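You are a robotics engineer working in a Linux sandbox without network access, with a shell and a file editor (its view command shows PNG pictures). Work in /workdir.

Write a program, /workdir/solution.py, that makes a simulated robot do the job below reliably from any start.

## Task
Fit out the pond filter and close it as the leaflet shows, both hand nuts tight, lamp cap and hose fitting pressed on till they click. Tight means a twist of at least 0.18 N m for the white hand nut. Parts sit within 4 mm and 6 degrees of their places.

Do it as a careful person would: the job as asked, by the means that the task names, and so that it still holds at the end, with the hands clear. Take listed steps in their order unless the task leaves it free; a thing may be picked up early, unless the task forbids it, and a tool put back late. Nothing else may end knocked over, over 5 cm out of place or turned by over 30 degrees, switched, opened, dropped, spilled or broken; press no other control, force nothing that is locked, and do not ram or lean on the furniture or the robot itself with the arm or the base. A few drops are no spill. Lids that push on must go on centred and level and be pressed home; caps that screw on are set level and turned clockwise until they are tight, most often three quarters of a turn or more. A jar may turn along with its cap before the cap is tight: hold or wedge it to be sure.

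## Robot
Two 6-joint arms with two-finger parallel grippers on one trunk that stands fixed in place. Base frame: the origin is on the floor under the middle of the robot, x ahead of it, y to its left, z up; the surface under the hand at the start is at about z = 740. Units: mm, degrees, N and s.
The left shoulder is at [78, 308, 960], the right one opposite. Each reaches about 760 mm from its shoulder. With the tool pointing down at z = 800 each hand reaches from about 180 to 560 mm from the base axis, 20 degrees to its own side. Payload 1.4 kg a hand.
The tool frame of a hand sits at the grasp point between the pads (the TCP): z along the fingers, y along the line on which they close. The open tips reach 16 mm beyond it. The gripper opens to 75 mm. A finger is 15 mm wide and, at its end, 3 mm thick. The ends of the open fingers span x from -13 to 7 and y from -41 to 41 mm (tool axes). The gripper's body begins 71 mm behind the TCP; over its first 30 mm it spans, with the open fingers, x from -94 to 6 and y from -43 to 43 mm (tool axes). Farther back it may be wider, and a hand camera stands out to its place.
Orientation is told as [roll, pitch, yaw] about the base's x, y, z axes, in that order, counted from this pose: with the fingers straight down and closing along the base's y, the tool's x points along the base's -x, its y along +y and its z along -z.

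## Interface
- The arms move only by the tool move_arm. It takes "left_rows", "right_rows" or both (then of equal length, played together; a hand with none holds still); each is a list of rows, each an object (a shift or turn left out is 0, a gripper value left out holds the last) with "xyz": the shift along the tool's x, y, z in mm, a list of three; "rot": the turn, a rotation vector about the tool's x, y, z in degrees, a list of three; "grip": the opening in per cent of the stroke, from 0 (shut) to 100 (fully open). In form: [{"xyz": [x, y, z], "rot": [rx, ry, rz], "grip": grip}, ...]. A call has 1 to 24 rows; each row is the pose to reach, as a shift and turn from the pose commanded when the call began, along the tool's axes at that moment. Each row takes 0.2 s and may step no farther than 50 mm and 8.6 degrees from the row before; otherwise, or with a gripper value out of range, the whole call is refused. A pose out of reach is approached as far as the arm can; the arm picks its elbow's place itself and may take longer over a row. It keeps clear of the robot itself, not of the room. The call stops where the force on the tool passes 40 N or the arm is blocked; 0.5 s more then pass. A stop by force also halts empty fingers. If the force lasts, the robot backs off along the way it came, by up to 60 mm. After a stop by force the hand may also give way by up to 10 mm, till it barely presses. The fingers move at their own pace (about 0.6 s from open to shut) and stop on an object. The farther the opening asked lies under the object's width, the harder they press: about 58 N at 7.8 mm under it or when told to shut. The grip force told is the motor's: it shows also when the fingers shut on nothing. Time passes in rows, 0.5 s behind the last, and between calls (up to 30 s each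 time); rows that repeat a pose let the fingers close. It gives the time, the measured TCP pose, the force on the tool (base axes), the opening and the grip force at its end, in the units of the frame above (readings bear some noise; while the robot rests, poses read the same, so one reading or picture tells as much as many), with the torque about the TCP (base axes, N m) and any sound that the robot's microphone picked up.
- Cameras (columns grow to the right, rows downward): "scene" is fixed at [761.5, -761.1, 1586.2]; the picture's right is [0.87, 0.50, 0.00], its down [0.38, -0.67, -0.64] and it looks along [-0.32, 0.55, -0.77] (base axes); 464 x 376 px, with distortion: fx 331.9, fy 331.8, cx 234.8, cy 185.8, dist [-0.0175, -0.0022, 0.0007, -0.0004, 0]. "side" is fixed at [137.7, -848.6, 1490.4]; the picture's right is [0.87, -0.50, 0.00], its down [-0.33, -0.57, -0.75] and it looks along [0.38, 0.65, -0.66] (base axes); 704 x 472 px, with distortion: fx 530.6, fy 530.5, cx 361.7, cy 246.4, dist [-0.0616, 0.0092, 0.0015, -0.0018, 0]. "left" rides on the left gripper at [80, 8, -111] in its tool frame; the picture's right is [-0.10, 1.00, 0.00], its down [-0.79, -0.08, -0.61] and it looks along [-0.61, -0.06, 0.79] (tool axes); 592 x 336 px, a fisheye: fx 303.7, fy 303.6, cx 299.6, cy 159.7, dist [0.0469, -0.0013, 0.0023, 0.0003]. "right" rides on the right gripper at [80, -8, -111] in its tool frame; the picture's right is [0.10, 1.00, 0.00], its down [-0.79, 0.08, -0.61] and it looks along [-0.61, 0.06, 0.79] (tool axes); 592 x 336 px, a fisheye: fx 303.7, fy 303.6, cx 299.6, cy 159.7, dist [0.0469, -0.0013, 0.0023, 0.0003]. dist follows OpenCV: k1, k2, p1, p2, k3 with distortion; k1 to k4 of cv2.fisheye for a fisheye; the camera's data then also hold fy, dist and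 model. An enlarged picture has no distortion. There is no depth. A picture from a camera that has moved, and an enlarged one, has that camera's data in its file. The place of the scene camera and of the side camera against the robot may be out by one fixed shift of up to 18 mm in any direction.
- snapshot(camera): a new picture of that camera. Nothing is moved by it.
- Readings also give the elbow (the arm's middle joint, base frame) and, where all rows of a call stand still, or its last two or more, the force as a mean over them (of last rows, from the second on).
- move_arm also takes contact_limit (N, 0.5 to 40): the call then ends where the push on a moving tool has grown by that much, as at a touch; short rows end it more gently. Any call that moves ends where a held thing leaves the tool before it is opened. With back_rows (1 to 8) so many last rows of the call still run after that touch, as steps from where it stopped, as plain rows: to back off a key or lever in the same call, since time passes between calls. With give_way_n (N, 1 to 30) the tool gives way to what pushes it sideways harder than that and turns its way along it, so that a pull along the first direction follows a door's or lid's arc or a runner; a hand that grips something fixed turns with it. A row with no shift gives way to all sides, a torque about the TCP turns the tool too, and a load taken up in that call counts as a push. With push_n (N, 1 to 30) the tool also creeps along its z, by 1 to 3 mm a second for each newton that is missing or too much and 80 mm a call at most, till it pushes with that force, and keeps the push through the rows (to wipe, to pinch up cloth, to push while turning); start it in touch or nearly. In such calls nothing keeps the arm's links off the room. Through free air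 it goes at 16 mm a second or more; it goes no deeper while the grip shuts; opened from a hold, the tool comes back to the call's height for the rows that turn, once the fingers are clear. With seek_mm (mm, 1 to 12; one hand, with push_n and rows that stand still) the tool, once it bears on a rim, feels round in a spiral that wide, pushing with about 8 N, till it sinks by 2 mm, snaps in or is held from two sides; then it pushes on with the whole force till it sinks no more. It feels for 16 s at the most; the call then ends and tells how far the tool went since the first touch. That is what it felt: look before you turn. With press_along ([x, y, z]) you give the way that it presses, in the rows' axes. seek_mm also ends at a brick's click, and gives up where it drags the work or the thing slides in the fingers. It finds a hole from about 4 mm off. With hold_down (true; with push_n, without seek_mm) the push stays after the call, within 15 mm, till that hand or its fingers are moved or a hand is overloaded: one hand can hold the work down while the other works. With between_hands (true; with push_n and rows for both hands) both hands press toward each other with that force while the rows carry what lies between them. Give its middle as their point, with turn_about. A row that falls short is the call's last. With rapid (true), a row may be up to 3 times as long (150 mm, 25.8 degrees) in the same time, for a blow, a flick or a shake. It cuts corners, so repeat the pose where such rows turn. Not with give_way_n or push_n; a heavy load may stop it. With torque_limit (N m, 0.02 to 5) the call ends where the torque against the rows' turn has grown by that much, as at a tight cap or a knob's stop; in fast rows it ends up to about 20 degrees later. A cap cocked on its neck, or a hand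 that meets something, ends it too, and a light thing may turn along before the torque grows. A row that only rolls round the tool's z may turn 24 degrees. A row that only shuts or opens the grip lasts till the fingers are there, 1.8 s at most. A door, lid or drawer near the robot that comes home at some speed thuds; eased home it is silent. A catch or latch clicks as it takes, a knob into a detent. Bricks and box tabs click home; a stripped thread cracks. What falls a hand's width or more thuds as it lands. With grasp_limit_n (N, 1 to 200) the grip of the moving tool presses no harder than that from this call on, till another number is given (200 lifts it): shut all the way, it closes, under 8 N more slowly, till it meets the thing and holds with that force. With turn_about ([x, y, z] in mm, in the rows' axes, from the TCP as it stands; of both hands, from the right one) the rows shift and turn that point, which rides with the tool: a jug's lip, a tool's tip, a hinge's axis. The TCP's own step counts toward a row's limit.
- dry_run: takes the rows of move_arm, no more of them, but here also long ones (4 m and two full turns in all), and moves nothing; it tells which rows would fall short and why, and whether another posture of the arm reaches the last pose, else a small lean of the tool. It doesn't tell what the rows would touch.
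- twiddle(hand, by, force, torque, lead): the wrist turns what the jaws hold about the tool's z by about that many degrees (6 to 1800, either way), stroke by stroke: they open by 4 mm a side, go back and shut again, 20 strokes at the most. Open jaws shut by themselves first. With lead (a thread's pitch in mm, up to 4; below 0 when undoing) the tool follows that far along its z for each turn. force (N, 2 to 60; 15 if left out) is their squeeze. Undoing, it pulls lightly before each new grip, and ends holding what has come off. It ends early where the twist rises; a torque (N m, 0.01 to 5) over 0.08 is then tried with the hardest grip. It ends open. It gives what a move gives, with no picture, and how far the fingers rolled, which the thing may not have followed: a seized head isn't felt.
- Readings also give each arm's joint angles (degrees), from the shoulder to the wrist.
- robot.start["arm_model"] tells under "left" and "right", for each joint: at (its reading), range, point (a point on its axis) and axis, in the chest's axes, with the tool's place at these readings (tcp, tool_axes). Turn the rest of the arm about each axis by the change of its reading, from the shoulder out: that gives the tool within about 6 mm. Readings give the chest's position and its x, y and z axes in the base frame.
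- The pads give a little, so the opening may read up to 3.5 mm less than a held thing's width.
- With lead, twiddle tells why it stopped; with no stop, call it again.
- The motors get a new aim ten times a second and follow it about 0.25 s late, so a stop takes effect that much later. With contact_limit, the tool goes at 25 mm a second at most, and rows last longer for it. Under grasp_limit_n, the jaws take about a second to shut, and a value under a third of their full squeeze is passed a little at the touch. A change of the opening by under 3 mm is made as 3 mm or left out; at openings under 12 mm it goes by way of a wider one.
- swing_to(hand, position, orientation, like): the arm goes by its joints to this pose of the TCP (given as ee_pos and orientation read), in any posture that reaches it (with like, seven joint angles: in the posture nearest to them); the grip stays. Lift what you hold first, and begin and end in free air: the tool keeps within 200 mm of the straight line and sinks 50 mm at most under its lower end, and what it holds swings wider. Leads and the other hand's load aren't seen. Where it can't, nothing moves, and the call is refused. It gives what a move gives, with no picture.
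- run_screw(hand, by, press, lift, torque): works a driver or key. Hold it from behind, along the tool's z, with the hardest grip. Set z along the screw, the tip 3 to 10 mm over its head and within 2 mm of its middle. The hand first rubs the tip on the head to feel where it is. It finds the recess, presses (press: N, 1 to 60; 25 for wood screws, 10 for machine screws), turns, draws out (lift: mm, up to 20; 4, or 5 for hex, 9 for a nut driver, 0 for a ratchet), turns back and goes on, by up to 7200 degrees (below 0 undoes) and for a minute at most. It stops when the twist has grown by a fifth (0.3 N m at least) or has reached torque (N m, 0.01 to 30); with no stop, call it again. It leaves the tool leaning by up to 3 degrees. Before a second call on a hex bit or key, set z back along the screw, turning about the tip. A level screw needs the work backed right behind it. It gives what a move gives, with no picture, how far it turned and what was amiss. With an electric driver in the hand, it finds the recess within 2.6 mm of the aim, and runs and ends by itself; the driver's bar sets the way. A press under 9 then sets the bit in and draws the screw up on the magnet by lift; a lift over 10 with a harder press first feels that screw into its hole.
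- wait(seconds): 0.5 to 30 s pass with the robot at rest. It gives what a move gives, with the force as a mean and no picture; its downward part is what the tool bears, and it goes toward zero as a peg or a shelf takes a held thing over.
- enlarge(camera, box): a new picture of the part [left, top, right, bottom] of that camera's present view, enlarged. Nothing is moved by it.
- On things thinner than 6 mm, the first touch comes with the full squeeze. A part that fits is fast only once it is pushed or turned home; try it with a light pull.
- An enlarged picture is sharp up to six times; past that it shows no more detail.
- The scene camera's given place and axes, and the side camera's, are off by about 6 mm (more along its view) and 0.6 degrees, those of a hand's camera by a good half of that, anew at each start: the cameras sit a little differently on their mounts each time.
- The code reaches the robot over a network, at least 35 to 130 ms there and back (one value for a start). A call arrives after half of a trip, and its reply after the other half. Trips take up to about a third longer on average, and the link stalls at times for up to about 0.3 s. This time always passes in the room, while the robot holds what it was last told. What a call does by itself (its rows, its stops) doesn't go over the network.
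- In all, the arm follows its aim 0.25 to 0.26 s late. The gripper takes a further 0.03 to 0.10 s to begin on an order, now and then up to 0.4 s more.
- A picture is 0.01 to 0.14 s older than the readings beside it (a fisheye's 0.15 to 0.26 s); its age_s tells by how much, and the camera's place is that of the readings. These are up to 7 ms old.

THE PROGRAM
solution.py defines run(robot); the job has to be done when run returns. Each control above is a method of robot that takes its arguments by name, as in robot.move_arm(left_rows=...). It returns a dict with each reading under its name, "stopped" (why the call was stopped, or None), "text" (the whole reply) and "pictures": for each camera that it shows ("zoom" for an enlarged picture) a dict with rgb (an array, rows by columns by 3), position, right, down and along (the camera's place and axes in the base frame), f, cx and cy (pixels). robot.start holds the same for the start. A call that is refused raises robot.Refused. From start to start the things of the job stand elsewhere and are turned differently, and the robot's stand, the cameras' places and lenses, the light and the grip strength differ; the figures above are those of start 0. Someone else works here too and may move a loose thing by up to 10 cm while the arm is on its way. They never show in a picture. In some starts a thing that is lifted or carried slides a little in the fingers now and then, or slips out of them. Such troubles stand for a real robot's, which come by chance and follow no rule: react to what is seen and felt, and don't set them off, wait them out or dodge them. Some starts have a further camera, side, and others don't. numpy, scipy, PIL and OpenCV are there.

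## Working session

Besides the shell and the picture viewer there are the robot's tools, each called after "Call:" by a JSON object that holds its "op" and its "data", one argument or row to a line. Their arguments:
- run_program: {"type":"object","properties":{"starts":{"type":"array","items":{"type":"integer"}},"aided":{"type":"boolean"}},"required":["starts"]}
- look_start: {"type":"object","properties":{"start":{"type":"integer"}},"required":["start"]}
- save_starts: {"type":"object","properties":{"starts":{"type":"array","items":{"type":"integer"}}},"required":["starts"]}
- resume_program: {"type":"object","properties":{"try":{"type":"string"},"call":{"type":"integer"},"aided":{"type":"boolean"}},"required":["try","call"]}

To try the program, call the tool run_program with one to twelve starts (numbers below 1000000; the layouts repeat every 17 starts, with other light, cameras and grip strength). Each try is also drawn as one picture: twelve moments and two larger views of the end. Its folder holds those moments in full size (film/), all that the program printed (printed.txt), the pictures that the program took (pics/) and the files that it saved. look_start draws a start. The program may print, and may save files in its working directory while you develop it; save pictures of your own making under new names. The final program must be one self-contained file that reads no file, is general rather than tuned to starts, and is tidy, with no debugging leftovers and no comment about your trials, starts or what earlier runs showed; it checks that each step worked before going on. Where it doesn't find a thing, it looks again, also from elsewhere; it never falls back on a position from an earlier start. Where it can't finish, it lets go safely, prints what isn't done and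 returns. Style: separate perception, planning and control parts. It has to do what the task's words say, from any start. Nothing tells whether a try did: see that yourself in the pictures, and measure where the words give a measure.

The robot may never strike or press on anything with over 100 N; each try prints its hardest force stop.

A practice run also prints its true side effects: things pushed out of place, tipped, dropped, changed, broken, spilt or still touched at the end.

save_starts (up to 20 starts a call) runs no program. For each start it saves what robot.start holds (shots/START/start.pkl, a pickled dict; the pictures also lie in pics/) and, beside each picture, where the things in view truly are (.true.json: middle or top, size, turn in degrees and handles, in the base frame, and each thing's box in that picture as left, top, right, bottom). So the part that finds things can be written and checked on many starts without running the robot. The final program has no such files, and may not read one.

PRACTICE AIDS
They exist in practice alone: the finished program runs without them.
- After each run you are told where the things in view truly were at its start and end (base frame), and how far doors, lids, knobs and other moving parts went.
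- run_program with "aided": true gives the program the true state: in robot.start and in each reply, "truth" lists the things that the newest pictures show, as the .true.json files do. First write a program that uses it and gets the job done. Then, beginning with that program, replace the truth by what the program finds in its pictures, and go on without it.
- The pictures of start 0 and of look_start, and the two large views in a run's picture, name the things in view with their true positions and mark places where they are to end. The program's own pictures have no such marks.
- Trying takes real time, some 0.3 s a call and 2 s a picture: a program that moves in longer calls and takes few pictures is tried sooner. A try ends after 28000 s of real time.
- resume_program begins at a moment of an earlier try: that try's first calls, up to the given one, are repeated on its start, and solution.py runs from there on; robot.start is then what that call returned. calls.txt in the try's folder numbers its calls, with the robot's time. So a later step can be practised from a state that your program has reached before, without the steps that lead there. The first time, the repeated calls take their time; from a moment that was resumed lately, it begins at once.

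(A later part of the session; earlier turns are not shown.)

```bash
cd /workdir && cat src/h_plan.py src/h_tasks.py
```

```text
# ======================================================================================
# Planning: free space and paths
# ======================================================================================

JOINT_ROOM = 3.5 * DEG


class Space:
    """Tells how far an arm, with what it carries, keeps clear of everything else."""

    FAR, ARM_GAP = 40.0, 15.0

    def __init__(self, world, limb, opening=None, without=(), loaded=True, alone=False):
        self.limb, self.chain = limb, limb.chain
        self.balls = hand_balls(round(limb.opening if opening is None else opening))
        self.bodies = [(TRUNK, np.eye(4))]
        for thing in world.things.values():
            if thing.holder is limb and loaded:
                cloud = apply(thing.unknown.value, thing.shape.cloud)
                self.balls = np.vstack([self.balls, np.c_[cloud, np.ones(len(cloud))]])
            elif thing.known and thing.holder is not limb and thing not in without:
                self.bodies.append((thing.shape, thing.frame))
        self.other_arm = [] if alone else world.other(limb).bodies()

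    def clearance(self, postures):
        frames = self.chain.frames(np.reshape(postures, (-1, 6)))
        groups = {6: self.balls, **LINK_BALLS}
        radii = np.tile(np.concatenate([balls[:, 3] for balls in groups.values()]), len(frames))
        centres = np.concatenate([balls[:, :3] @ frames[:, k, :3, :3].swapaxes(1, 2) + frames[:, k, None, :3, 3]
                                  for k, balls in groups.items()], axis=1).reshape(-1, 3)
        gaps = np.full(len(centres), self.FAR)
        reach = (radii + self.FAR + self.ARM_GAP)[:, None]
        lows, highs = (centres - reach).T.copy(), (centres + reach).T.copy()
        for number, (shape, frame) in enumerate(self.other_arm + self.bodies):
            corners = apply(frame, shape.corners)
            near = np.ones(len(centres), bool)
            for axis in range(3):
                near &= (lows[axis] < corners[:, axis].max()) & (highs[axis] > corners[:, axis].min())
            if near.any():
                distances = shape.distance(apply(inverse(frame), centres[near])) - radii[near]
                gaps[near] = np.minimum(gaps[near], distances - self.ARM_GAP * (number < len(self.other_arm)))
        return gaps.reshape(len(frames), -1).min(1).reshape(np.shape(postures)[:-1])

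    def travel(self, starts, ends):
        """About how far the parts of the arm move between postures."""
        return np.linalg.norm((np.asarray(ends) - starts) * (520, 480, 420, 330, 260, 170), axis=-1)

    def path(self, goal, wanted):
        """Postures that lead from the present one to the goal through free air, or None."""
        ends = np.array([self.limb.true_angles(), goal])
        at_ends = np.minimum(self.clearance(ends) - 1.5, wanted)

        def is_free(start, end):
            postures = np.linspace(start, end, int(self.travel(start, end) / 14) + 2)
            needed = (at_ends + 0.25 * np.maximum(self.travel(ends, postures[:, None]) - 10, 0)).min(1)
            return (self.clearance(postures) > np.minimum(needed, wanted)).all()

        if is_free(*ends):
            return [goal]
        nodes = np.vstack([self.raised(ends[0]), self.raised(ends[1]), roaming_postures(self.limb)[:150]])
        nodes = np.vstack([ends, nodes[self.clearance(nodes) > 0.7 * wanted]])
        lengths = self.travel(nodes[:, None], nodes) + 40
        checked = set()
        for _ in range(250):
            route = cheapest_route(lengths)
            if route is None:
                return None
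            for a, b in zip(route, route[1:]):
                if (a, b) not in checked and not is_free(nodes[a], nodes[b]):
                    lengths[a, b] = lengths[b, a] = np.inf
                    break
                checked.add((a, b))
            else:
                return list(nodes[route[1:]])
        return None

    def raised(self, posture):
        """Postures above the given one and drawn back from it."""
        tool = self.chain.tool(posture)
        inward = unit((self.chain.base - tool[:3, 3]) * (1, 1, 0))
        tools = [shifted(tool, up * Z + back * inward) for up in (25, 60, 110, 170, 230) for back in (0, 40, 110)]
        lifted = [posture - np.array([0, shoulder, 0, wrist, 0, 0]) * DEG for shoulder in (6, 14, 25) for wrist in (0, -12)]
        postures = np.vstack([self.chain.solve(np.array(tools)), lifted])
        return postures[self.limb.room(postures) > JOINT_ROOM]


def cheapest_route(costs):
    """The nodes from node 0 to node 1, or None."""
    totals, before = dijkstra(costs, indices=0, return_predecessors=True)
    route = [1]
    while np.isfinite(totals[1]) and route[0] != 0:
        route.insert(0, before[route[0]])
    return route if route[0] == 0 else None


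@functools.lru_cache(maxsize=2)
def roaming_postures(limb):
    """Postures spread over the air above the table, to pass through or to look from."""
    rng, tools = np.random.default_rng(1), []
    for _ in range(9000):
        place = rng.uniform((190, -560, 880), (680, 560, 1130))
        outward = np.arctan2(*(place - limb.chain.base)[1::-1])
        tools.append(tool_pose(place, outward + rng.uniform(-95, 95) * DEG, rng.uniform(-25, 55) * DEG))
    postures = limb.chain.solve(np.array(tools))
    return postures[(limb.chain.room(postures) > 9 * DEG) & (abs(postures[:, 0]) < 75 * DEG)]


def viewpoint(world, limb, points, hidden=(), keep_off=(), unlike=(), distance=260.0):
    """A posture from which the hand's camera sees the points well, and not along the directions given."""
    postures = np.vstack([limb.true_angles(), roaming_postures(limb)])
    cameras = limb.chain.tool(postures) @ limb.mount.value
    middle = np.mean(points, axis=0)
    rays = middle - cameras[:, :3, 3]
    right, down, along = np.einsum("na,nab->bn", unit(rays), cameras[:, :3, :3])
    space = Space(world, limb)
    space.other_arm += keep_off
    costs = (2 * np.log(np.linalg.norm(rays, axis=1) / distance) ** 2 + space.travel(postures[0], postures) / 2500
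             + 1.5 * right ** 2 + 3 * (down + 0.15) ** 2 + 2 * (unit(rays)[:, 2] + 0.7) ** 2
             + sum(2.5 * np.maximum(unit(rays) @ unit(way), 0.1) ** 2 + (unit(rays) @ unit(way)) ** 2 for way in unlike))
    costs[(along < 0.5) | (abs(right) > 0.65) | (abs(down) > 0.4)] = np.inf
    some = np.argsort(costs)[:400]
    some = some[np.isfinite(costs[some]) & (space.clearance(postures[some]) > 30)][:50]
    bodies = [(thing.shape, thing.frame) for thing in world.things.values() if thing.known and thing not in hidden]
    bodies += world.other(limb).bodies()
    for k in some:
        rays = points - cameras[k, :3, 3]
        own = [(limb.bodies()[0][0], cameras[k] @ inverse(limb.mount.value))]
        depth = cast(own + bodies, cameras[k, :3, 3], unit(rays))[0]
        costs[k] += 5 * np.mean(depth < np.linalg.norm(rays, axis=1) - 4)
    return postures[some[np.argsort(costs[some])[:4]]]


# ======================================================================================
# Planning: grasps and transfers
# ======================================================================================

GAP, SWIVEL_ROOM = 5.0, 18

Grasp = collections.namedtuple("Grasp", "tool width cost")
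Leg = collections.namedtuple("Leg", "limb grasp tool destination swivel", defaults=[0.0])


class Station:
    """Where a thing can be taken or left, in its holder's frame, and how far it goes straight up to be free.

    Gates are the heights over the station at which the thing enters a narrow place, each with the
    play that there is along x and y. Push is the force with which the fingers seat it.
    Care weighs against a slanted hand.
    """

    def __init__(self, holder, local, lift=45.0, gates=(), push=0.0, care=1.0, clicks=False):
        self.holder, self.local, self.lift, self.gates = holder, local, lift, gates
        self.push, self.care, self.clicks = push, care, clicks

    @property
    def frame(self):
        return self.holder.frame @ self.local if self.holder else self.local


@functools.lru_cache(maxsize=None)
def grasps_of(part):
    """The hand's poses, in the part's frame, in which nothing but the pads touches the part."""
    result = []
    for hold in part.holds:
        balls = hand_balls(hold.width + 6)
        for tilt in np.arange(-180, 180, 7.5) * DEG if hold.frame[2, 2] > 0.9 else [0.0]:
            for retreat in np.clip((0, 1.5, 3, 5), hold.retreat, None):
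                tool = hold.frame @ tool_pose((0, 0, 0), 0, tilt) @ pose(-PAD_MIDDLE - retreat * Z)
                if (part.shape.distance(apply(tool, balls[:, :3])) - balls[:, 3]).min() > 2:
                    result.append(Grasp(tool, hold.width, hold.cost + retreat / 4))
                    break
    return result


def strain(limb, postures, tools, care, least_room):
    """How awkward postures are for exact work; infinite where the arm can't take them."""
    room = limb.room(postures)
    lean = np.arccos(np.clip(-tools[..., 2, 2], -1, 1))
    costs = care * (lean / (32 * DEG)) ** 2 + (postures[..., 4] / (55 * DEG)) ** 2 + np.maximum(0, 1.5 - room / (10 * DEG))
    return np.where(room > least_room, costs + 0.3 * (postures[..., 5] / (100 * DEG)) ** 2, np.inf)


def swivelled(tools, angle):
    """Hand poses turned about the vertical through their pads."""
    result = tools @ pose(PAD_MIDDLE)
    result[..., :3, :3] = rotation(Z * angle) @ result[..., :3, :3]
    return result @ pose(-PAD_MIDDLE)


class Access:
    """What each grasp costs an arm at a station. Until it is checked, only the arm's reach and the table count.

    With a swivel the hand comes askew, and its closing fingers turn the thing into line.
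    """

    def __init__(self, world, limb, thing, station, grasps, reserve=1.0, swivel=0.0):
        self.world, self.limb, self.station, self.reserve = world, limb, station, reserve
        self.ignored = [] if swivel else [thing]
        self.widths = np.array([grasp.width + SWIVEL_ROOM * bool(swivel) for grasp in grasps])
        tools = station.frame @ thing.part.twins @ np.array([grasp.tool for grasp in grasps])[:, None]
        self.tools = swivelled(tools, swivel)
        self.all_costs = self.reach(0) + 0.3 * self.reach(station.lift)
        balls = np.array([hand_balls(width + 2 * GAP).T for width in self.widths])
        lowest = (self.tools[..., 2, :3] @ balls[:, :3] - balls[:, None, 3]).min(-1) + self.tools[..., 2, 3]
        self.all_costs[lowest < TABLE_Z + 3.5 * reserve - 2] = np.inf
        self.expected = 3 * np.maximum(0, 1 - (lowest - TABLE_Z) / 9)
        self.checked = False

    def lifted(self, tools, height):
        return tools + np.multiply.outer(height, pose(Z) - np.eye(4))

    def reach(self, height):
        tools = self.lifted(self.tools, height)
        return strain(self.limb, self.limb.chain.solve(tools), tools, self.station.care, JOINT_ROOM * self.reserve)

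    @property
    def costs(self):
        return (self.all_costs + self.expected * (not self.checked)).min(1)

    def tool(self, number):
        return self.tools[number, self.all_costs[number].argmin()]

    def check(self):
        self.checked = True
        self.all_costs[self.all_costs > self.all_costs.min() + 20] = np.inf
        self.weigh_clearance(GAP, np.zeros(1), 0)
        self.all_costs[self.all_costs.argsort(1).argsort(1) >= 7] = np.inf
        for gap in (GAP, 0):
            self.weigh_clearance(gap, np.linspace(0, self.station.lift, int(self.station.lift / 14) + 2), 1)

    def weigh_clearance(self, gap, heights, weight):
        needed = self.reserve * (3.5 + 4 * heights / heights.max(initial=1)) - 2
        for width in set(self.widths):
            chosen = np.isfinite(self.all_costs) & (self.widths == width)[:, None]
            if chosen.any():
                space = Space(self.world, self.limb, width + 2 * gap, self.ignored, loaded=False, alone=True)
                gaps = space.clearance(self.limb.chain.solve(self.lifted(self.tools[chosen][:, None], heights)))
                tight = 1.5 * np.maximum(0, 1 - gaps.min(1) / 9) + np.maximum(0, 1 - gaps[:, -1] / 20)
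                self.all_costs[chosen] += np.where((gaps > needed).all(1), weight * tight, np.inf)


def free_spots(world, thing, rest_numbers):
    """Stations on the table, away from its edges and from other things."""
    table, shape = world.things["table"], thing.shape
    half = TABLE_SIZE / 2 - 45
    places = apply(table.frame, np.mgrid[-half[0]:half[0]:15, -half[1]:half[1]:15, 0:1].reshape(3, -1).T)
    bodies = [(other.shape, other.frame) for other in world.things.values()
              if other.known and other not in (thing, table)] + [(TRUNK, np.eye(4))]

    def room(points):
        edge = (TABLE_SIZE / 2 - abs(apply(inverse(table.frame), points)[:, :2])).min(1)
        return np.min([edge] + [body.distance(apply(inverse(frame), points)) for body, frame in bodies], axis=0)

    reaches = np.array([np.linalg.norm((places - limb.chain.base)[:, :2], axis=1) for limb in world.limbs.values()])
    rooms = np.minimum(room(places + 10 * Z), room(places + 100 * Z))
    stations = []
    for reach in (reaches.max(0), *reaches):
        merits = np.minimum(rooms, shape.radius + 35) - abs(reach - 360) / 8
        for _ in range(5):
            place = places[merits.argmax()]
            merits[np.linalg.norm(places - place, axis=1) < 60] = -np.inf
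            for rest in (shape.rests[number] for number in rest_numbers):
                centred = shifted(rest, -apply(rest, shape.centre) * (1, 1, 0))
                for yaw in thing.part.distinct_yaws(rest, 30):
                    frame = upright(place, yaw) @ centred
                    if room(apply(frame, shape.cloud)).min() > 18:
                        stations.append(Station(None, frame))
    return stations


def first_leg(world, thing, source, target, extra, swivel, fickleness):
    """The first move of the cheapest way from source to target, if need be with rests between. Or None.

    Fickleness adds chance to the costs, so that a way that has failed is not tried again and again.
    """
    grasps = grasps_of(thing.part)
    limbs = list(world.limbs.values())
    if thing.holder in limbs:
        grasps = [Grasp(inverse(thing.unknown.value), thing.width, 0)] + grasps
    own_costs = np.tile([grasp.cost + 5.0 for grasp in grasps], len(limbs))
    stations, accesses, best = [source, target], [], (np.inf, None)
    lying = abs(source.frame[2, 2] - 1) > 0.1
    for widen in (list, lambda: [*extra, *free_spots(world, thing, range(min(2, len(thing.shape.rests)) if lying else 1))]):
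        stations += widen()
        accesses += [[Access(world, limb, thing, station, grasps, 1, swivel * (station is source)) for limb in limbs]
                     for station in stations[len(accesses):]]
        for access in accesses[0] if thing.holder in limbs else ():
            access.checked, access.all_costs[:] = True, np.inf
            access.all_costs[0, 0] = 0 if access.limb is thing.holder else np.inf
        for _ in range(200):
            costs = np.array([np.concatenate([access.costs for access in row]) for row in accesses])
            costs += np.random.default_rng(fickleness).uniform(0, 2 * fickleness, costs.shape)
            legs = np.array([(costs + row + own_costs).min(1) for row in costs])
            route = cheapest_route(legs)
            if route is None:
                break
            choices = [(costs[a] + costs[b] + own_costs).argmin() for a, b in zip(route, route[1:])]
            needed = [accesses[k][choice // len(grasps)] for choice, *pair in zip(choices, route, route[1:]) for k in pair]
            if all(access.checked for access in needed):
                number = choices[0] % len(grasps)
                best = (legs[route[:-1], route[1:]].sum(),
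                        Leg(needed[0].limb, grasps[number], needed[0].tool(number), stations[route[1]], swivel))
                thing.route = [(limbs[c // len(grasps)].name, stations[k].frame[:3, 3].round(),
                                round(np.degrees(np.arccos(-accesses[k][c // len(grasps)].tool(c % len(grasps))[2, 2]))))
                               for c, k in zip(choices, route[1:])], round(best[0], 1)
                break
            for access in needed:
                if not access.checked:
                    access.check()
        if best[0] < 11:
            break
    return best[1]


def next_leg(world, thing, source, target, setbacks=0):
    """The first move toward the target, with the hand in line with the thing if it can get there so. Or None."""
    extra = spare_stations(world.things, thing.name)
    swivels = np.array([0, 20, -20, 35, -35] if source.holder is None and thing.holder is None else [0]) * DEG
    legs = (first_leg(world, thing, source, target, extra, swivel, max(0, setbacks - 1)) for swivel in swivels)
    return next(filter(None, legs), None)


def screwing_leg(world, nut, station):
    """The arm and the grasp for turning a nut on its stud, and how far that arm can swing to either side.

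    The hand heads away from its shoulder. There the big joints hardly move, so their friction hides no twist.
    """
    swings, options = np.arange(0, 91, 10) * DEG, []
    for limb, grasp in itertools.product(world.limbs.values(), grasps_of(nut.part)):
        if abs(grasp.tool[1, 1] - 1) > 1e-3 or grasp.tool[2, 2] > -0.6:
            continue
        outward = np.arctan2(*(station.frame[:3, 3] - limb.chain.base)[1::-1])
        tools = np.array([[upright(station.frame[:3, 3], outward + yaw) @ grasp.tool for yaw in both(swing)]
                          for swing in swings])
        postures = limb.chain.solve(tools)
        good = np.isfinite(strain(limb, postures, tools, 0, JOINT_ROOM))
        if good[:3].all():
            good &= Space(world, limb, grasp.width + 2 * GAP, [nut], alone=True).clearance(postures) > 3
            reach = swings[np.cumprod(good.all(1)).sum() - 1] * good[0].all()
            cost = grasp.cost + strain(limb, postures[0, 0], tools[0, 0], 3, 0) + 1 / (reach + 1e-3)
            options.append((cost, Leg(limb, grasp, tools[0, 0], station), reach))
    return min(options, key=lambda option: option[0], default=(0, None, 0))[1:]


def seats(things):
    """The leaflet's steps in their order: each part with its station."""
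    tank, lid = things["tank"], things["lid"]

    def inside(x, y, *gates, push=6.0):
        return Station(tank, pose((x, y, FLOOR)), RIM - FLOOR + 14, gates, push, 2)

    slot, bay = ((100, 2, 0.7), (89, 0.5, 3)), ((100, 2, 1), (89, 0.7, 3))
    pin, socket = ((100, 2.5, 2.5), (28, 0.8, 0.8)), ((100, 3, 2), (12, 0.7, 0.7))
    return {"yellow divider": inside(DIVIDER_XS[0], 0, *slot), "white divider": inside(DIVIDER_XS[1], 0, *slot),
            **{f"brush {k + 1}": inside(INLET_X, y, *pin, push=10) for k, y in enumerate((ROW_Y, -ROW_Y, 0))},
            **{colour + " pad": inside(x, 0, *bay) for colour, x in zip(("blue", "red", "green"), PAD_XS)},
            "standpipe": inside(OUTLET_X, 0, (100, 3, 3), (13, 0.6, 0.6), push=20),
            "purple cartridge": inside(OUTLET_X, ROW_Y, *socket), "orange cartridge": inside(OUTLET_X, -ROW_Y, *socket),
            "lid": Station(tank, pose(Z * RIM), 34, ((STUD_TOP - RIM, 0.5, 0.5),), 6, 2),
            **{f"nut {k + 1}": Station(tank, pose((x, 0, THREAD_TOP)), 24, ((STUD_TOP - THREAD_TOP, 0.5, 0.5),), 4, 2)
               for k, x in enumerate(both(STUD_X))},
            "lamp": Station(lid, pose((OUTLET_X, 0, -76.6)), 105, ((81.6, 0.5, 0.5), (11, 0.7, 0.7)), 4, 2),
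            "hose fitting": Station(lid, pose((INLET_X, 0, 0.2)), 28, ((12, 0.5, 0.5),), 42, 5, True),
            "lamp cap": Station(lid, pose((OUTLET_X, 0, 5)), 38, ((23.4, 1.5, 1.5), (11, 0.5, 0.5)), 16, 5, True)}


def spare_stations(things, name):
    """Raised places where a hand can leave a part to take it anew: across the open tank, or on the closed lid."""
    if name == "lid":
        yaws = np.arange(0, 360, 15) * DEG
        return [Station(things["tank"], upright(Z * RIM, yaw), 34) for yaw in yaws if abs(np.sin(yaw)) > 0.7]
    if name == "hose fitting":
        return [Station(things["lid"], pose((x, y, 5)), 35, care=0.7) for x in (-118, -62, 52, 118) for y in both(35)]
    return []
```

```bash
cd /workdir && cat src/k_handling.py src/l_job.py
```

```text
# ======================================================================================
# Control: taking and placing
# ======================================================================================


class Transfer:
    """One hand takes one thing and leaves it at a station."""

    def __init__(self, rig, thing, leg):
        self.rig, self.world, self.thing, self.limb = rig, rig.world, thing, leg.limb
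        self.arm, self.width, self.station = rig.arms[leg.limb], leg.grasp.width, leg.destination
        self.grip, self.swivel = inverse(thing.frame) @ swivelled(leg.tool, -leg.swivel), leg.swivel
        self.opening = self.width + 2 * GAP + 1 + SWIVEL_ROOM * bool(leg.swivel)
        self.twin, self.watcher = None, None

    def posture(self, tool):
        return self.limb.chain.solve(tool)

    def approach(self, lift, later=()):
        """Brings the open fingers round the thing. The other arm makes way for that and for the later postures."""
        thing, limb, arm = self.thing, self.limb, self.arm

        def tool(height):
            return shifted(swivelled(thing.frame @ self.grip, self.swivel), height * Z)

        self.rig.go(limb, [self.posture(tool(lift)), self.posture(tool(0)), *later], self.opening)
        self.find_again(wide=True)
        top = apply(thing.frame, thing.shape.corners)[:, 2].max() - apply(tool(0), FINGERTIP)[2]
        arm.slide(tool(min(lift, top + 9)))
        self.find_again()
        arm.settle(tool(min(lift, top + 9)), PAD_MIDDLE, np.r_[2, 2, 4, [2 * DEG] * 3])
        arm.slide(tool(1), 0.3)
        self.find_again()
        self.centre_on(tool(0))

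    def centre_on(self, tool, yaw_play=2 * DEG):
        if self.arm.settle(tool, PAD_MIDDLE, np.r_[1.3, 1.3, 1.5, 2 * DEG, 2 * DEG, yaw_play]) > 2.5:
            raise Trouble(f"the fingers don't get to the {self.thing.name}")

    def close(self, squeeze):
        self.arm.shut(squeeze)
        note("shut", self.limb.opening, self.width)
        if not self.feels_thing():
            raise Trouble(f"the fingers missed the {self.thing.name}")

    def take(self, lift):
        self.approach(lift)
        self.close(self.thing.part.squeeze)
        self.world.clamp(self.thing, self.limb, self.grip)
        self.thing.width, self.opening = self.width, self.width + 2 * GAP + 1
        self.arm.drag.bear(self.thing.part.weight)
        self.arm.rise(lift)

    def feels_thing(self):
        return -min(5.5, self.width / 2) < self.limb.opening - self.width < 3

    def back_out(self, source):
        """Takes the hand up into free air after a setback, with the thing if it still has it."""
        thing, limb = self.thing, self.limb
        if thing.holder is limb:
            self.arm.shut(thing.part.squeeze)
            if not self.feels_thing():
                nearest = min((source, self.station), key=lambda s: np.linalg.norm((s.frame - thing.frame)[:2, 3]))
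                frame = pose(np.r_[thing.frame[:2, 3], nearest.frame[2, 3]], thing.frame[:3, :3])
                self.world.put(thing, frame, spread(10, 10))
        if thing.holder is not limb and limb.opening < self.opening - 3:
            self.arm.open(self.opening)
        heights = np.arange(0, 131, 10.0)
        postures = self.posture(np.array([shifted(limb.frame, height * Z) for height in heights]))
        gaps = Space(self.world, limb, alone=True).clearance(limb.within_limits(postures))
        if gaps[0] < 12:
            self.arm.rise(heights[np.minimum(gaps, 16).argmax()])

    def find_again(self, wide=False):
        thing = self.thing
        if wide:
            picture = self.rig.shoot(self.limb)
            self.world.observe_fingers(picture)
            self.world.observe(picture, self.world.things["tank"])
        heading, fresh = thing.part.has_heading(thing.frame), self.world.picture_count - thing.seen_at < 6
        found = self.world.track(self.rig.shoot(self.limb, around(thing, 8)), thing, resting(thing.frame, 0.5, 0.3 * heading),
                                 resting(thing.frame, 6, 6 * heading), least=0.42 if fresh else 0.55)
        if found is False or not (found or fresh):
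            raise Moved(thing)

    def goal(self, height):
        """The tool's pose that has the thing so high over the station."""
        return shifted(self.station.frame @ self.twin, height * Z) @ inverse(self.thing.unknown.value)

    @property
    def height(self):
        return self.thing.frame[2, 3] - self.station.frame[2, 3]

    @property
    def foot(self):
        return self.thing.unknown.value[:3, 3]

    def bring(self):
        thing, limb, station = self.thing, self.limb, self.station
        access = Access(self.world, limb, thing, station, [Grasp(inverse(thing.unknown.value), self.width, 0)], 0.2)
        access.check()
        if np.isinf(access.costs[0]):
            raise Trouble(f"the {thing.name} can't be put down as it is held")
        self.twin = thing.part.twins[access.all_costs[0].argmin()]
        postures = [self.posture(self.goal(height)) for height in (station.lift, station.lift / 2, 0)]
        self.rig.go(limb, postures)
        if station.holder:
            other = self.world.other(limb)
            points = np.vstack([apply(thing.frame, thing.shape.corners[::7]), self.rim_points()])
            keep_off = [body for posture in postures for body in limb.bodies(posture)]
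            sight = thing.frame[:3, 3] - (limb.frame @ limb.mount.value)[:3, 3]
            if self.rig.view(other, points, hidden=[thing, station.holder], keep_off=keep_off, unlike=[sight]):
                self.watcher = other

    def rim_points(self):
        tank = self.world.things["tank"].frame
        middle = np.clip(apply(inverse(tank), self.station.frame[:3, 3])[0], -85, 85)
        return apply(tank, [(middle + x, y, LID_TOP) for x in both(75) for y in both(75)])

    def shoot(self, limb):
        points = around(self.thing, 8)
        return self.rig.shoot(limb, np.vstack([points, self.rim_points()]) if self.station.holder else points)

    def measure_holder(self, picture, stirred):
        """Tells whether the tank, or the lid on it, is where the map has it. None if too little shows."""
        tank, lid = self.world.things["tank"], self.world.things["lid"]
        return verdict([self.world.track(picture, thing, resting(thing.frame, 0.25, 0.08, 0) * stirred,
                                         resting(thing.frame, 5, 3), 0.55)
                        for thing in ((tank, lid) if lid.holder is tank else (tank,))])

    def inspect(self, slipped=False):
        """Measures the held thing against what it goes into, with both cameras. Tells whether it was seen."""
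        thing, seen, holder_seen = self.thing, [], []
        for limb in filter(None, (self.limb, self.watcher)):
            picture = self.shoot(limb)
            if self.station.holder:
                holder_seen.append(self.measure_holder(picture, not seen))
            usual = in_fingers(thing, (0.3, 0.1, 0.3), (0.1, 0.4, 0.1)) * (not seen)
            unusual = in_fingers(thing, (4, 0.3, 4), (1, 7, 1)) if slipped else None
            seen.append(self.world.track(picture, thing, usual, unusual))
        note("inspect", self)
        if verdict(holder_seen) is False:
            raise Moved(self.world.things["tank"])
        return any(seen)

    def lower_to(self, height):
        """Goes straight up or down, in steps so short that what blocks the thing is not pressed hard."""
        for level in np.linspace(self.height, height, int(abs(height - self.height) / 26) + 2)[1:]:
            self.arm.slide(self.goal(level), 0.35, free=False)
            if self.height > level + 9:
                return False
        return True

    def enter(self, height, *play):
        """Gets the thing through a gate, and tries anew if it lands on the edge."""
        turn = min(play) / self.thing.shape.high[:2].max() if self.thing.part.symmetry in (1, 2) else 1.0
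        tolerances = np.r_[play, 3, 1.5 * DEG, 1.5 * DEG, turn]
        for attempt in range(8):
            if self.height < height - 3:
                return
            if abs(self.height - height - HOVER) > 4:
                if not self.lower_to(height + HOVER + 1):
                    raise Trouble(f"the {self.thing.name} is caught on the way down")
            if min(play) < 1.4 or attempt:
                self.aim(height, tolerances * (3, 3, 1, 1, 1, 3))
                self.inspect(slipped=attempt > 1)
            self.aim(height, tolerances, 0.5 * max(0, attempt - 1) * rotation(Z * 2.4 * attempt)[0])
            self.arm.drop(self.height - height + 7, self.foot)
            note("dropped", height, self.height)
            if self.height > height - 3 and height < 30 and self.station.push > 8:
                self.arm.press(min(0.6 * self.station.push, 12), self.foot)
                note("pushed", height, self.height)
            if self.height > height - 3:
                self.arm.drop(self.height - height - HOVER, self.foot)
        raise Trouble(f"the {self.thing.name} does not go in")

    def aim(self, height, tolerances, aside=0.0):
        self.arm.settle(shifted(self.goal(height), aside), self.foot, tolerances, self.station.frame[:3, :3], HOVER)

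    def put_down(self):
        station = self.station
        if not self.inspect(slipped=True):
            raise Trouble(f"the {self.thing.name} can't be seen in the hand")
        self.arm.clicked = False
        for gate in station.gates:
            self.enter(*gate)
        if not station.gates:
            self.lower_to(HOVER + 1)
            self.aim(0, np.r_[3, 3, 3, [1.5 * DEG] * 2, 4 * DEG])
        self.lower_to(-2 if station.holder else -3.5)
        for force in (max(station.push, 2), 22):
            self.arm.press(force, self.foot, station.clicks)
            note("seated", self.height)
            if station.clicks or not station.gates:
                return
            self.inspect()
            if self.height < 3.2:
                return
        if self.height > 4.5:
            raise Trouble(f"the {self.thing.name} does not go home")

    def let_go(self):
        thing, world, station = self.thing, self.world, self.station
        self.arm.relax()
        world.hand_over(thing, station.holder, spread(0.5, 0.5) if station.gates else spread(1.5, 2))
        if station.clicks:
            world.put(thing, shifted(station.local, 2.5 * Z * (not self.arm.clicked)), spread(0.7, 0.5), station.holder)
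        elif not station.gates:
            world.pin(thing.estimate(), station.frame @ self.twin, resting(thing.frame, 50, 50))
        self.arm.open(self.opening)
        self.arm.rise(station.lift)

    def press_home(self):
        """Presses with the fingertips on a thing that sits in its place, until it clicks."""
        arm, thing = self.arm, self.thing
        top = apply(thing.frame, Z * thing.shape.high[2])
        above = shifted(self.limb.frame, top + 9 * Z - apply(self.limb.frame, FINGERTIP))
        arm.rise(max(0, above[2, 3] - self.limb.frame[2, 3]))
        arm.open(15)
        arm.slide(above, 0.3)
        arm.settle(above, FINGERTIP, np.r_[1.5, 1.5, 3, [3 * DEG] * 3])
        arm.drop(11, FINGERTIP)
        arm.press(42, FINGERTIP, for_click=True)
        arm.rise(30)
        arm.open(self.opening)
        if not arm.clicked:
            raise Trouble(f"the {thing.name} does not click")
        self.world.put(thing, self.station.local, spread(0.7, 0.5), self.station.holder)

    def check(self):
        """Makes sure that the thing has stayed where it was left."""
        thing, station, seen = self.thing, self.station, []
        if station.clicks and not self.arm.clicked:
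            self.press_home()
        for viewer in filter(None, (self.limb, self.watcher)):
            picture = self.shoot(viewer)
            if station.holder:
                self.measure_holder(picture, viewer is self.limb)
            seen.append(self.world.track(picture, thing, spread(0.7, 0.7), spread(3, 4), 0.6))
        note("left", self)
        miss = apply(thing.frame, thing.shape.centre) - apply(station.frame @ self.twin, thing.shape.centre)
        amiss = np.linalg.norm(miss) > 5.5 or angle_between(thing.frame[:3, 2], station.frame[:3, 2]) > 7 * DEG
        if not station.clicks and (verdict(seen) is False or (station.gates and amiss)):
            raise Trouble(f"the {thing.name} has not stayed in its place")


def verdict(findings):
    """True if any picture showed a thing where it should be, None if none could tell."""
    return max((finding for finding in findings if finding is not None), default=None)


def around(thing, margin):
    """The corners of a box round a thing."""
    low, high = thing.shape.low - margin, thing.shape.high + margin
    return apply(thing.frame, list(itertools.product(*zip(low, high))))


# ======================================================================================
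# Control: the job
# ======================================================================================


class Job:
    def __init__(self, robot):
        self.world = Map(robot.start, job_parts())
        self.rig = Rig(robot, self.world)
        self.things = self.world.things
        self.seats = seats(self.things)
        self.done = []

    def get_bearings(self):
        for name, place in IN_RACK.items():
            thing = self.things[name]
            leeway = spread(0.7, (0.3, 1.5, 0.3)) if thing.part.symmetry else spread((0.7, 0.7, 0.3), (0.7, 0.7, 0))
            self.world.put(thing, pose(place), leeway, self.things["rack"])
        chart(self.world, self.rig.survey())
        with contextlib.suppress(Trouble):
            self.search_for(self.things.values())
        self.search_for([self.things["tank"]])

    def search_for(self, things):
        """Looks over the table from other places for as long as one of the things is not on the map."""
        for look in [lambda: self.rig.survey(SECOND_SURVEY)] + [
                functools.partial(self.rig.look_round, np.array([470, y, TABLE_Z]), 5) for y in (0, 330, -330)]:
            if not all(thing.known for thing in things):
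                note("missing", [thing.name for thing in things if not thing.known])
                chart(self.world, look(), thorough=True)
        for thing in things:
            if not thing.known:
                raise Trouble(f"the {thing.name} can't be found")

    def where(self, thing):
        """The station at which a thing is now."""
        seat = self.seats[thing.name]
        if thing.holder in self.rig.arms:
            return Station(None, thing.frame)
        return Station(thing.holder, thing.unknown.value, seat.lift if thing.holder is seat.holder else 45.0)

    def find_again(self, thing, stations=()):
        middle = np.r_[thing.frame[:2, 3], TABLE_Z]
        for look in (lambda: self.rig.look_round(middle, 2), lambda: self.rig.look_round(middle, 5), self.rig.survey):
            thing.placed = True
            if review(self.world, look(), thing, middle, stations):
                return
        self.search_for([thing])

    def fit(self, name):
        thing, seat = self.things[name], self.seats[name]
        self.search_for([thing])
        source, setbacks = self.where(thing), 0
        for _ in range(14):
            in_hand = thing.holder in self.rig.arms
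            source = source if in_hand else self.where(thing)
            leg = next_leg(self.world, thing, self.where(thing), seat, setbacks)
            if leg is None:
                raise Trouble(f"the {name} is out of reach")
            note("leg", thing.route, leg.swivel / DEG)
            transfer = Transfer(self.rig, thing, leg)
            try:
                if not in_hand:
                    transfer.take(source.lift)
                transfer.bring()
                transfer.put_down()
                transfer.let_go()
                transfer.check()
                if leg.destination is seat:
                    return
            except Trouble as trouble:
                note("trouble", trouble)
                setbacks += 1
                transfer.back_out(source)
                if isinstance(trouble, Moved) and trouble.thing is not thing:
                    self.find_again(trouble.thing)
                if thing.holder is not leg.limb:
                    self.find_again(thing, [station for station in (source, leg.destination) if station.holder])
        raise Trouble(f"the {name} could not be fitted")

    def tighten(self, name):
        nut, seat = self.things[name], self.seats[name]
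        station = Station(seat.holder, shifted(seat.local, (LID_TOP - THREAD_TOP) * Z), 24, seat.gates)
        for _ in range(4):
            leg, reach = screwing_leg(self.world, nut, station)
            if leg is None:
                raise Trouble(f"the {name} is out of reach")
            note("leg", leg.limb.name, reach / DEG, np.arccos(-leg.tool[2, 2]) / DEG)
            screwing = Screwing(self.rig, nut, leg, reach)
            try:
                return screwing.run()
            except Trouble as trouble:
                note("trouble", trouble)
                screwing.back_out(seat)
        raise Trouble(f"the {name} could not be tightened")

    def set_down(self, thing):
        """Leaves a thing that is still in a hand on the table."""
        limb = thing.holder
        for station in free_spots(self.world, thing, thing.part.rest_numbers):
            transfer = Transfer(self.rig, thing, Leg(limb, Grasp(None, thing.width, 0), limb.frame, station))
            with contextlib.suppress(Trouble):
                transfer.bring()
                transfer.lower_to(-3)
                return transfer.let_go()
        self.world.hand_over(thing, None, spread(5, 5))
        self.rig.arms[limb].open(thing.width + 2 * GAP)

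    def withdraw(self):
        """Empties the hands and takes them away from the work."""
        for thing in self.things.values():
            if thing.holder in self.rig.arms:
                with contextlib.suppress(Trouble):
                    self.set_down(thing)
        for limb in 2 * list(self.rig.arms):
            with contextlib.suppress(Trouble):
                self.rig.park(limb)

    def work(self):
        if not self.things["tank"].known:
            self.get_bearings()
        for name in self.seats:
            if name not in self.done:
                note("begin", self, name)
                self.fit(name)
                if "nut" in name:
                    self.tighten(name)
                self.done.append(name)

    def run(self):
        try:
            self.work()
            print("The filter is fitted out and closed.")
        except (Trouble, self.rig.robot.Refused) as trouble:
            print(f"Stopped: {trouble}. Not done: {', '.join(name for name in self.seats if name not in self.done)}.")
        finally:
            self.withdraw()


def run(robot):
    Job(robot).run()
```

```bash
cd /workdir && cat src/g_search.py src/j_rig.py
```

```text
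# ======================================================================================
# Perception: searching for things
# ======================================================================================

CELL = np.array([6.0, 6.0, 9.0])
LEVELS = 13


def resting(frame, shift, yaw, lean=0.2):
    """Covariance of a thing that rests on something level, in the thing's own axes."""
    turn = np.kron(np.eye(2), frame[:3, :3])
    return turn.T @ spread((shift, shift, 0.3), (lean, lean, yaw)) @ turn


def agreement(picture, shape, frame, others):
    """How well the colours fit where the picture should show the shape, and how many pixels that is."""
    corners = apply(inverse(picture.frame) @ frame, shape.corners)
    pixels = picture.pixels(corners)
    low, high = np.clip(pixels.min(0), 0, picture.size - 1), np.clip(pixels.max(0), 0, picture.size - 1)
    if (high - low).min() < 4 or corners[:, 2].max() < 30:
        return 0.0, 0.0
    pixels = low + picture.grid(20) / picture.size * (high - low)
    _, material, _, owner = picture.cast([(shape, frame)] + others, pixels)
    own = (owner == 0) & (material != ANY)
    if own.sum() < 6:
        return 0.0, 0.0
    fits = likeness(picture.sample(picture.rgb, pixels[None, own])[0], material[own])
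    shares = np.bincount(material[own])[material[own]] ** -0.5
    return float(np.average(np.minimum(fits / 0.6, 1), weights=shares)), own.mean() * (high - low).prod()


def judge(world, pictures, thing, frame, most=3):
    """The merit of a guess at a resting thing's pose, once it is fitted in the pictures that show most of it."""
    shape = world.whole(thing)
    others = {picture: world.bodies(picture, thing, riders=False) for picture in pictures}
    areas = {picture: agreement(picture, shape, frame, others[picture])[1] for picture in pictures}
    best = [picture for picture in sorted(areas, key=areas.get, reverse=True)[:most] if areas[picture] > 150]
    merits, own = [], resting(frame, 4 + shape.radius / 25, 7 * thing.part.has_heading(frame)) + MODEL_NOISE
    for picture in best:
        camera = world.filter.doubt(picture.camera.estimate().inverse() @ Estimate(frame))
        fit = Fit(picture, shape, frame, own + camera, others[picture])
        merits.append(fit.support * agreement(picture, shape, fit.frame, others[picture])[0])
    return np.average(merits, weights=[areas[picture] ** 0.5 for picture in best]) if best else 0.0


@functools.lru_cache(maxsize=32)
def template(shape, rest_number):
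    """Points with materials and weights: for the resting shape's inside and, below zero, for the air round it."""
    rng, rest = np.random.default_rng(0), shape.rests[rest_number]
    corners = apply(rest, shape.corners)
    points = rng.uniform(corners.min(0) - (18, 18, 0), corners.max(0) + (18, 18, 0), (30000, 3))
    points = points[points[:, 2] < LEVELS * CELL[2]]
    local, materials = apply(inverse(rest), points), np.full(len(points), ANY)
    for solid in shape.solids:
        materials[solid.distance(local) < 0] = MATERIAL_INDEX[solid.material]
    gaps = Solid(corners, "any").distance(points)
    air = np.flatnonzero((gaps > 7) & (gaps < 18))
    rows = []
    for material in set(materials) - {ANY}:
        own = np.flatnonzero(materials == material)
        own = own[:int(60 * (len(own) / (materials != ANY).sum()) ** 0.5)]
        if len(own) > 3:
            nearest = np.linalg.norm(points[air[:1500], None] - points[own], axis=2).argmin(0)
            rows += [(points[own], material, 1.0), (points[air[nearest]], material, -0.7)]
    total = sum(len(some) for some, _, weight in rows if weight > 0)
    return [(some, material, weight / total) for some, material, weight in rows]


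class Sight:
    """A coarse copy of a picture, with what the map expects in it and where a grid's points fall."""

    COUNT = 197

    def __init__(self, picture, points, bodies):
        self.picture, self.pixels = picture, picture.grid(self.COUNT)
        self.colours = cv2.resize(picture.rgb, (self.COUNT,) * 2, interpolation=cv2.INTER_AREA).reshape(-1, 3)
        self.depth, self.novelty = np.full(len(self.pixels), np.inf), np.full(len(self.pixels), 0.5)
        local = apply(inverse(picture.frame), points).astype(np.float32)
        pixels = picture.pixels(local)
        cells = np.clip(pixels / picture.size * self.COUNT, 0, self.COUNT - 1).astype(np.int32)
        self.index = cells[:, 1] * self.COUNT + cells[:, 0]
        self.distance = np.where(picture.shows(pixels) & (local[:, 2] > 30), np.linalg.norm(local, axis=1), 1e9)
        self.expect(bodies)

    def expect(self, bodies):
        depth, material, _, _ = self.picture.cast(bodies, self.pixels)
        nearer = depth < self.depth
        self.depth[nearer] = depth[nearer]
        self.novelty[nearer] = np.where(material[nearer] == ANY, 0.5,
                                        1 - 0.8 * likeness(self.colours[nearer], material[nearer]))
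        self.weight = ((self.distance < np.minimum(self.depth[self.index] + 4, 1e4)) * 400 / self.distance).astype("f4")

    def evidence(self, material):
        return (likeness(self.colours, material) * self.novelty).astype("f4")[self.index] * self.weight


class Search:
    """Looks in some pictures for things that rest on the table, between two of its corners."""

    def __init__(self, world, pictures, low=(90, -760), high=(900, 760), floor=TABLE_Z):
        self.world, self.pictures = world, pictures
        self.origin = np.r_[low, floor]
        self.counts = np.r_[np.subtract(high, low) / CELL[:2] + 1, LEVELS].astype(int)
        points = self.origin + (np.indices(self.counts).reshape(3, -1).T + (0, 0, 0.5)) * CELL
        self.sights = [Sight(picture, points, world.bodies(picture)) for picture in pictures]

    def volume(self, material):
        total = sum(sight.evidence(material) for sight in self.sights)
        return ((total + 0.03) / (sum(sight.weight for sight in self.sights) + 0.3)).reshape(self.counts)

    def proposals(self, part, shape, rest_numbers, count=4):
        """The likeliest poses, the best first."""
        margin = int(2 * shape.radius / CELL[0]) + 5
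        volumes, found = {}, []
        for number in rest_numbers:
            rest = shape.rests[number]
            yaws = part.distinct_yaws(rest)
            scores = np.zeros((len(yaws), *self.counts[:2]), "f4")
            for points, material, weight in template(shape, number):
                if material not in volumes:
                    volumes[material] = np.pad(self.volume(material).transpose(2, 0, 1),
                                               ((0, 0), (margin, margin), (margin, margin)))
                for score, turn in zip(scores, turns(Z, yaws)):
                    for i, j, k in np.floor(points @ turn.T / CELL + (margin + 0.5, margin + 0.5, 0)).astype(int):
                        score += weight * volumes[material][k, i:i + self.counts[0], j:j + self.counts[1]]
            for _ in range(count):
                which, i, j = np.unravel_index(scores.argmax(), scores.shape)
                found.append((scores[which, i, j], upright(self.origin + CELL * (i, j, 0), yaws[which]) @ rest))
                alike = abs(wrapped(yaws - yaws[which])) < 50 * DEG
                scores[alike, max(i - 4, 0):i + 5, max(j - 4, 0):j + 5] = -1
        found.sort(key=lambda entry: -entry[0])
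        return [frame for score, frame in found if score > max(0.06, 0.6 * found[0][0])][:2 * count]

    def best(self, thing, rest_numbers=(0,)):
        """The merit and the pose of the proposal that fits best."""
        shape = self.world.whole(thing)
        judged = [(judge(self.world, self.pictures, thing, frame), frame)
                  for frame in self.proposals(thing.part, shape, rest_numbers)]
        thing.merits = [round(entry[0], 2) for entry in judged]
        return max(judged, key=lambda entry: entry[0], default=(0, None))

    def enter(self, thing, frame):
        shape = self.world.whole(thing)
        self.world.put(thing, frame, resting(frame, 7 + shape.radius / 25, 8 * thing.part.has_heading(frame)))
        self.world.observe_in(self.pictures, thing, shape)
        for sight in self.sights:
            sight.expect([(shape, thing.frame)])

    def find(self, thing, rest_numbers=(0,), least=0.5):
        """Puts a thing that isn't on the map where it fits best, if it fits well enough anywhere."""
        merit, frame = self.best(thing, rest_numbers)
        if merit > least:
            self.enter(thing, frame)
        return merit > least

    def find_table(self):
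        """Finds the table by its far and its right edge, where the wood ends. Tells whether its edges agree."""
        wood = sum(likeness(sight.colours, MATERIAL_INDEX["wood"])[sight.index] * sight.weight
                   for sight in self.sights).reshape(self.counts)[..., 0]
        seen = sum(sight.weight for sight in self.sights).reshape(self.counts)[..., 0]
        table, step = self.world.things["table"], np.r_[[1.0] * 6, [-1.0] * 6]
        edges = []
        for axis, sign in ((0, -1), (1, 1)):
            profile = wood.sum(1 - axis) / (seen.sum(1 - axis) + 1)
            rise = sign * np.convolve(profile, step, "valid")
            half = slice(len(rise) * 2 // 3, None) if sign < 0 else slice(0, len(rise) // 4)
            edges.append(self.origin[axis] + CELL[axis] * (np.arange(len(rise))[half][rise[half].argmax()] + 5.5))
        frame = upright((edges[0] - TABLE_SIZE[0] / 2, edges[1] + TABLE_SIZE[1] / 2, TABLE_Z))
        self.world.put(table, frame, spread((10, 10, 0.1), (0.02, 0.02, 1.5)))
        fits = self.world.observe_in(self.pictures, table)
        return bool(fits) and np.median([fit.support for fit in fits]) > 0.5


def turn_if_reversed(world, pictures, thing):
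    """Turns a thing end for end on the map if the pictures bear that out better."""
    merits = np.zeros(2)
    for picture in pictures:
        others = world.bodies(picture, thing)
        for k, frame in enumerate((thing.frame, thing.frame @ upright((0, 0, 0), np.pi))):
            colours, area = agreement(picture, thing.shape, frame, others)
            if area > 1000:
                merits[k] += colours * Fit(picture, thing.shape, frame, spread(1, 0.3), others).support * area ** 0.5
    thing.flip = (merits / merits.max()).round(2)
    if merits[1] > merits[0]:
        world.filter.assign(thing.unknown, thing.unknown.estimate() @ Estimate(upright((0, 0, 0), np.pi)))


def find_tank(world, pictures):
    """Looks for the tank in single pictures, as the arms may not be calibrated yet, and tries it in all."""
    tank, found = world.things["tank"], []
    greens = [likeness(picture.rgb[::8, ::8], MATERIAL_INDEX["tank"]).mean() for picture in pictures]
    for k in np.argsort(greens)[::-1][:5]:
        search = Search(world, [pictures[k]])
        merit, frame = search.best(tank)
        if merit > 0.55:
            found.append((min(merit, judge(world, pictures, tank, frame, 5) + 0.1), search, frame))
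        if found and found[-1][0] > 0.85:
            break
    merit, search, frame = max(found, key=lambda entry: entry[0], default=(0, None, None))
    if merit > 0.62:
        search.enter(tank, frame)
        for limb in sorted(world.limbs.values(), key=lambda limb: limb is not search.pictures[0].limb):
            world.observe_in([picture for picture in pictures if picture.limb is limb], tank, world.whole(tank))
        turn_if_reversed(world, pictures, tank)
    return tank.known


def review(world, pictures, lost, middle, stations=()):
    """Finds a lost thing near a place or at one of the stations, and whatever else has been moved there."""
    lost.placed, moved = False, []
    for thing in world.things.values():
        if thing.known and not thing.holder and thing.name != "table":
            sight = max(agreement(picture, thing.shape, thing.frame, world.bodies(picture, thing))[1] for picture in pictures)
            if sight > 12 * thing.shape.radius + 200 and judge(world, pictures, thing, thing.frame) < 0.42:
                moved.append(thing)
    for thing in moved:
        thing.placed = False
    search = Search(world, pictures, middle[:2] - 260, middle[:2] + 260)
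    for thing in moved:
        if not search.find(thing, thing.part.rest_numbers, 0.55):
            thing.placed = True
    options = [(judge(world, pictures, lost, station.frame) + 0.05, station.holder, station.frame) for station in stations]
    merit, frame = search.best(lost, lost.part.rest_numbers)
    merit, holder, frame = max(options + [(merit, None, frame)], key=lambda option: option[0])
    note("review", [thing.name for thing in moved], [round(option[0], 2) for option in options], lost.merits, frame)
    if merit > 0.52:
        search.enter(lost, frame)
        world.hand_over(lost, holder, spread(0.3, 0.3))
    if world.things["tank"] in moved + [lost] and world.things["tank"].placed:
        turn_if_reversed(world, pictures, world.things["tank"])
    return lost.placed


def chart(world, pictures, thorough=False):
    """Looks in the pictures for all that isn't on the map yet; if thorough, also for what has fallen over."""
    things = world.things
    if not (pictures and (things["tank"].known or find_tank(world, pictures))):
        return
    search = Search(world, pictures, high=(980, 760))
    for thing in things.values():
        if not thing.placed and thing is not things["table"]:
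            search.find(thing, thing.part.rest_numbers if thorough or thing.name == "hose fitting" else (0,))
    if not things["table"].known:
        things["table"].placed = search.find_table() or thorough


# ======================================================================================
# Control: both arms and their cameras
# ======================================================================================

# Place, heading and tilt of the left hand; the right hand takes their mirror images.
PARK = (270, 380, 1050, -10, 15)
SURVEY = (PARK, (300, 150, 1030, -70, 5), (430, 80, 1030, -45, 20), (420, 210, 1050, -15, 20), (490, 340, 1040, 0, 28))
SECOND_SURVEY = ((250, 460, 1020, 25, 5), (250, 250, 990, -40, 0), (380, 30, 1015, -65, 22), (520, 160, 1040, -20, 33),
                 (440, 420, 1040, 25, 20))
WIDE_BOX = [80, 0, 520, 190]


class Rig:
    """Moves the arms through free air and takes the pictures."""

    def __init__(self, robot, world):
        self.robot, self.world = robot, world
        self.arms = {limb: Arm(robot, world, limb) for limb in world.limbs.values()}
        self.lenses = {limb: robot.start["pictures"][name] for name, limb in world.limbs.items()}

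    @staticmethod
    def posture(limb, x, y, z, yaw, tilt):
        side = np.sign(limb.chain.base[1])
        return limb.chain.solve(tool_pose((x, side * y, z), side * yaw * DEG, tilt * DEG))

    def shoot(self, limb, points=None):
        box = WIDE_BOX if points is None else fisheye_box(self.lenses[limb], limb.frame @ limb.mount.value, points)
        return self.world.picture(limb, self.robot.enlarge(camera=limb.name, box=box)["pictures"]["zoom"])

    def move(self, limb, posture, opening=None):
        """Takes an arm to a posture. False if there is no free way."""
        space, arm = Space(self.world, limb, opening), self.arms[limb]
        for clearance, speed in ((26, 1.0), (15, 0.6), (7, 0.35)):
            path = space.path(posture, clearance)
            if path is not None:
                arm.wake()
                arm.follow(path, speed, opening)
                return True
        return False

    def park(self, limb):
        posture = self.posture(limb, *PARK)
        return abs(limb.true_angles() - posture).max() < 5 * DEG or self.move(limb, posture)

    def go(self, limb, postures, opening=None):
        """Takes an arm to the first of the postures. The other arm makes way for all of them."""
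        space = Space(self.world, limb, opening)
        space.bodies = []
        if space.clearance(np.array(postures)).min() < 28 or not self.move(limb, postures[0], opening):
            if not (self.park(self.world.other(limb)) and self.move(limb, postures[0], opening)):
                raise Trouble("there is no free way")

    def view(self, limb, points, **wishes):
        """Brings a hand's camera to where it sees the points."""
        postures = viewpoint(self.world, limb, points, **wishes)
        return any(abs(posture - limb.true_angles()).max() < 1e-6 or self.move(limb, posture) for posture in postures)

    def look_round(self, middle, count):
        """Pictures of the surroundings of a place, from several sides."""
        points = middle + np.array([(x, y, z) for x in both(110) for y in both(110) for z in (0, 70)])
        pictures, sights = [], []
        limbs = sorted(self.arms, key=lambda limb: np.linalg.norm(limb.chain.base - middle))
        for limb in (limbs[0], limbs[0], limbs[1], limbs[0], limbs[1])[:count]:
            if self.view(limb, points, unlike=sights, distance=320):
                pictures.append(self.shoot(limb, points))
                sights.append(middle - pictures[-1].frame[:3, 3])
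        return pictures

    def survey(self, stations=SURVEY):
        pictures = []
        for limb in self.arms:
            for station in stations:
                if self.move(limb, self.posture(limb, *station)):
                    pictures.append(self.shoot(limb))
                    self.world.observe_fingers(pictures[-1])
            self.park(limb)
        return pictures
```

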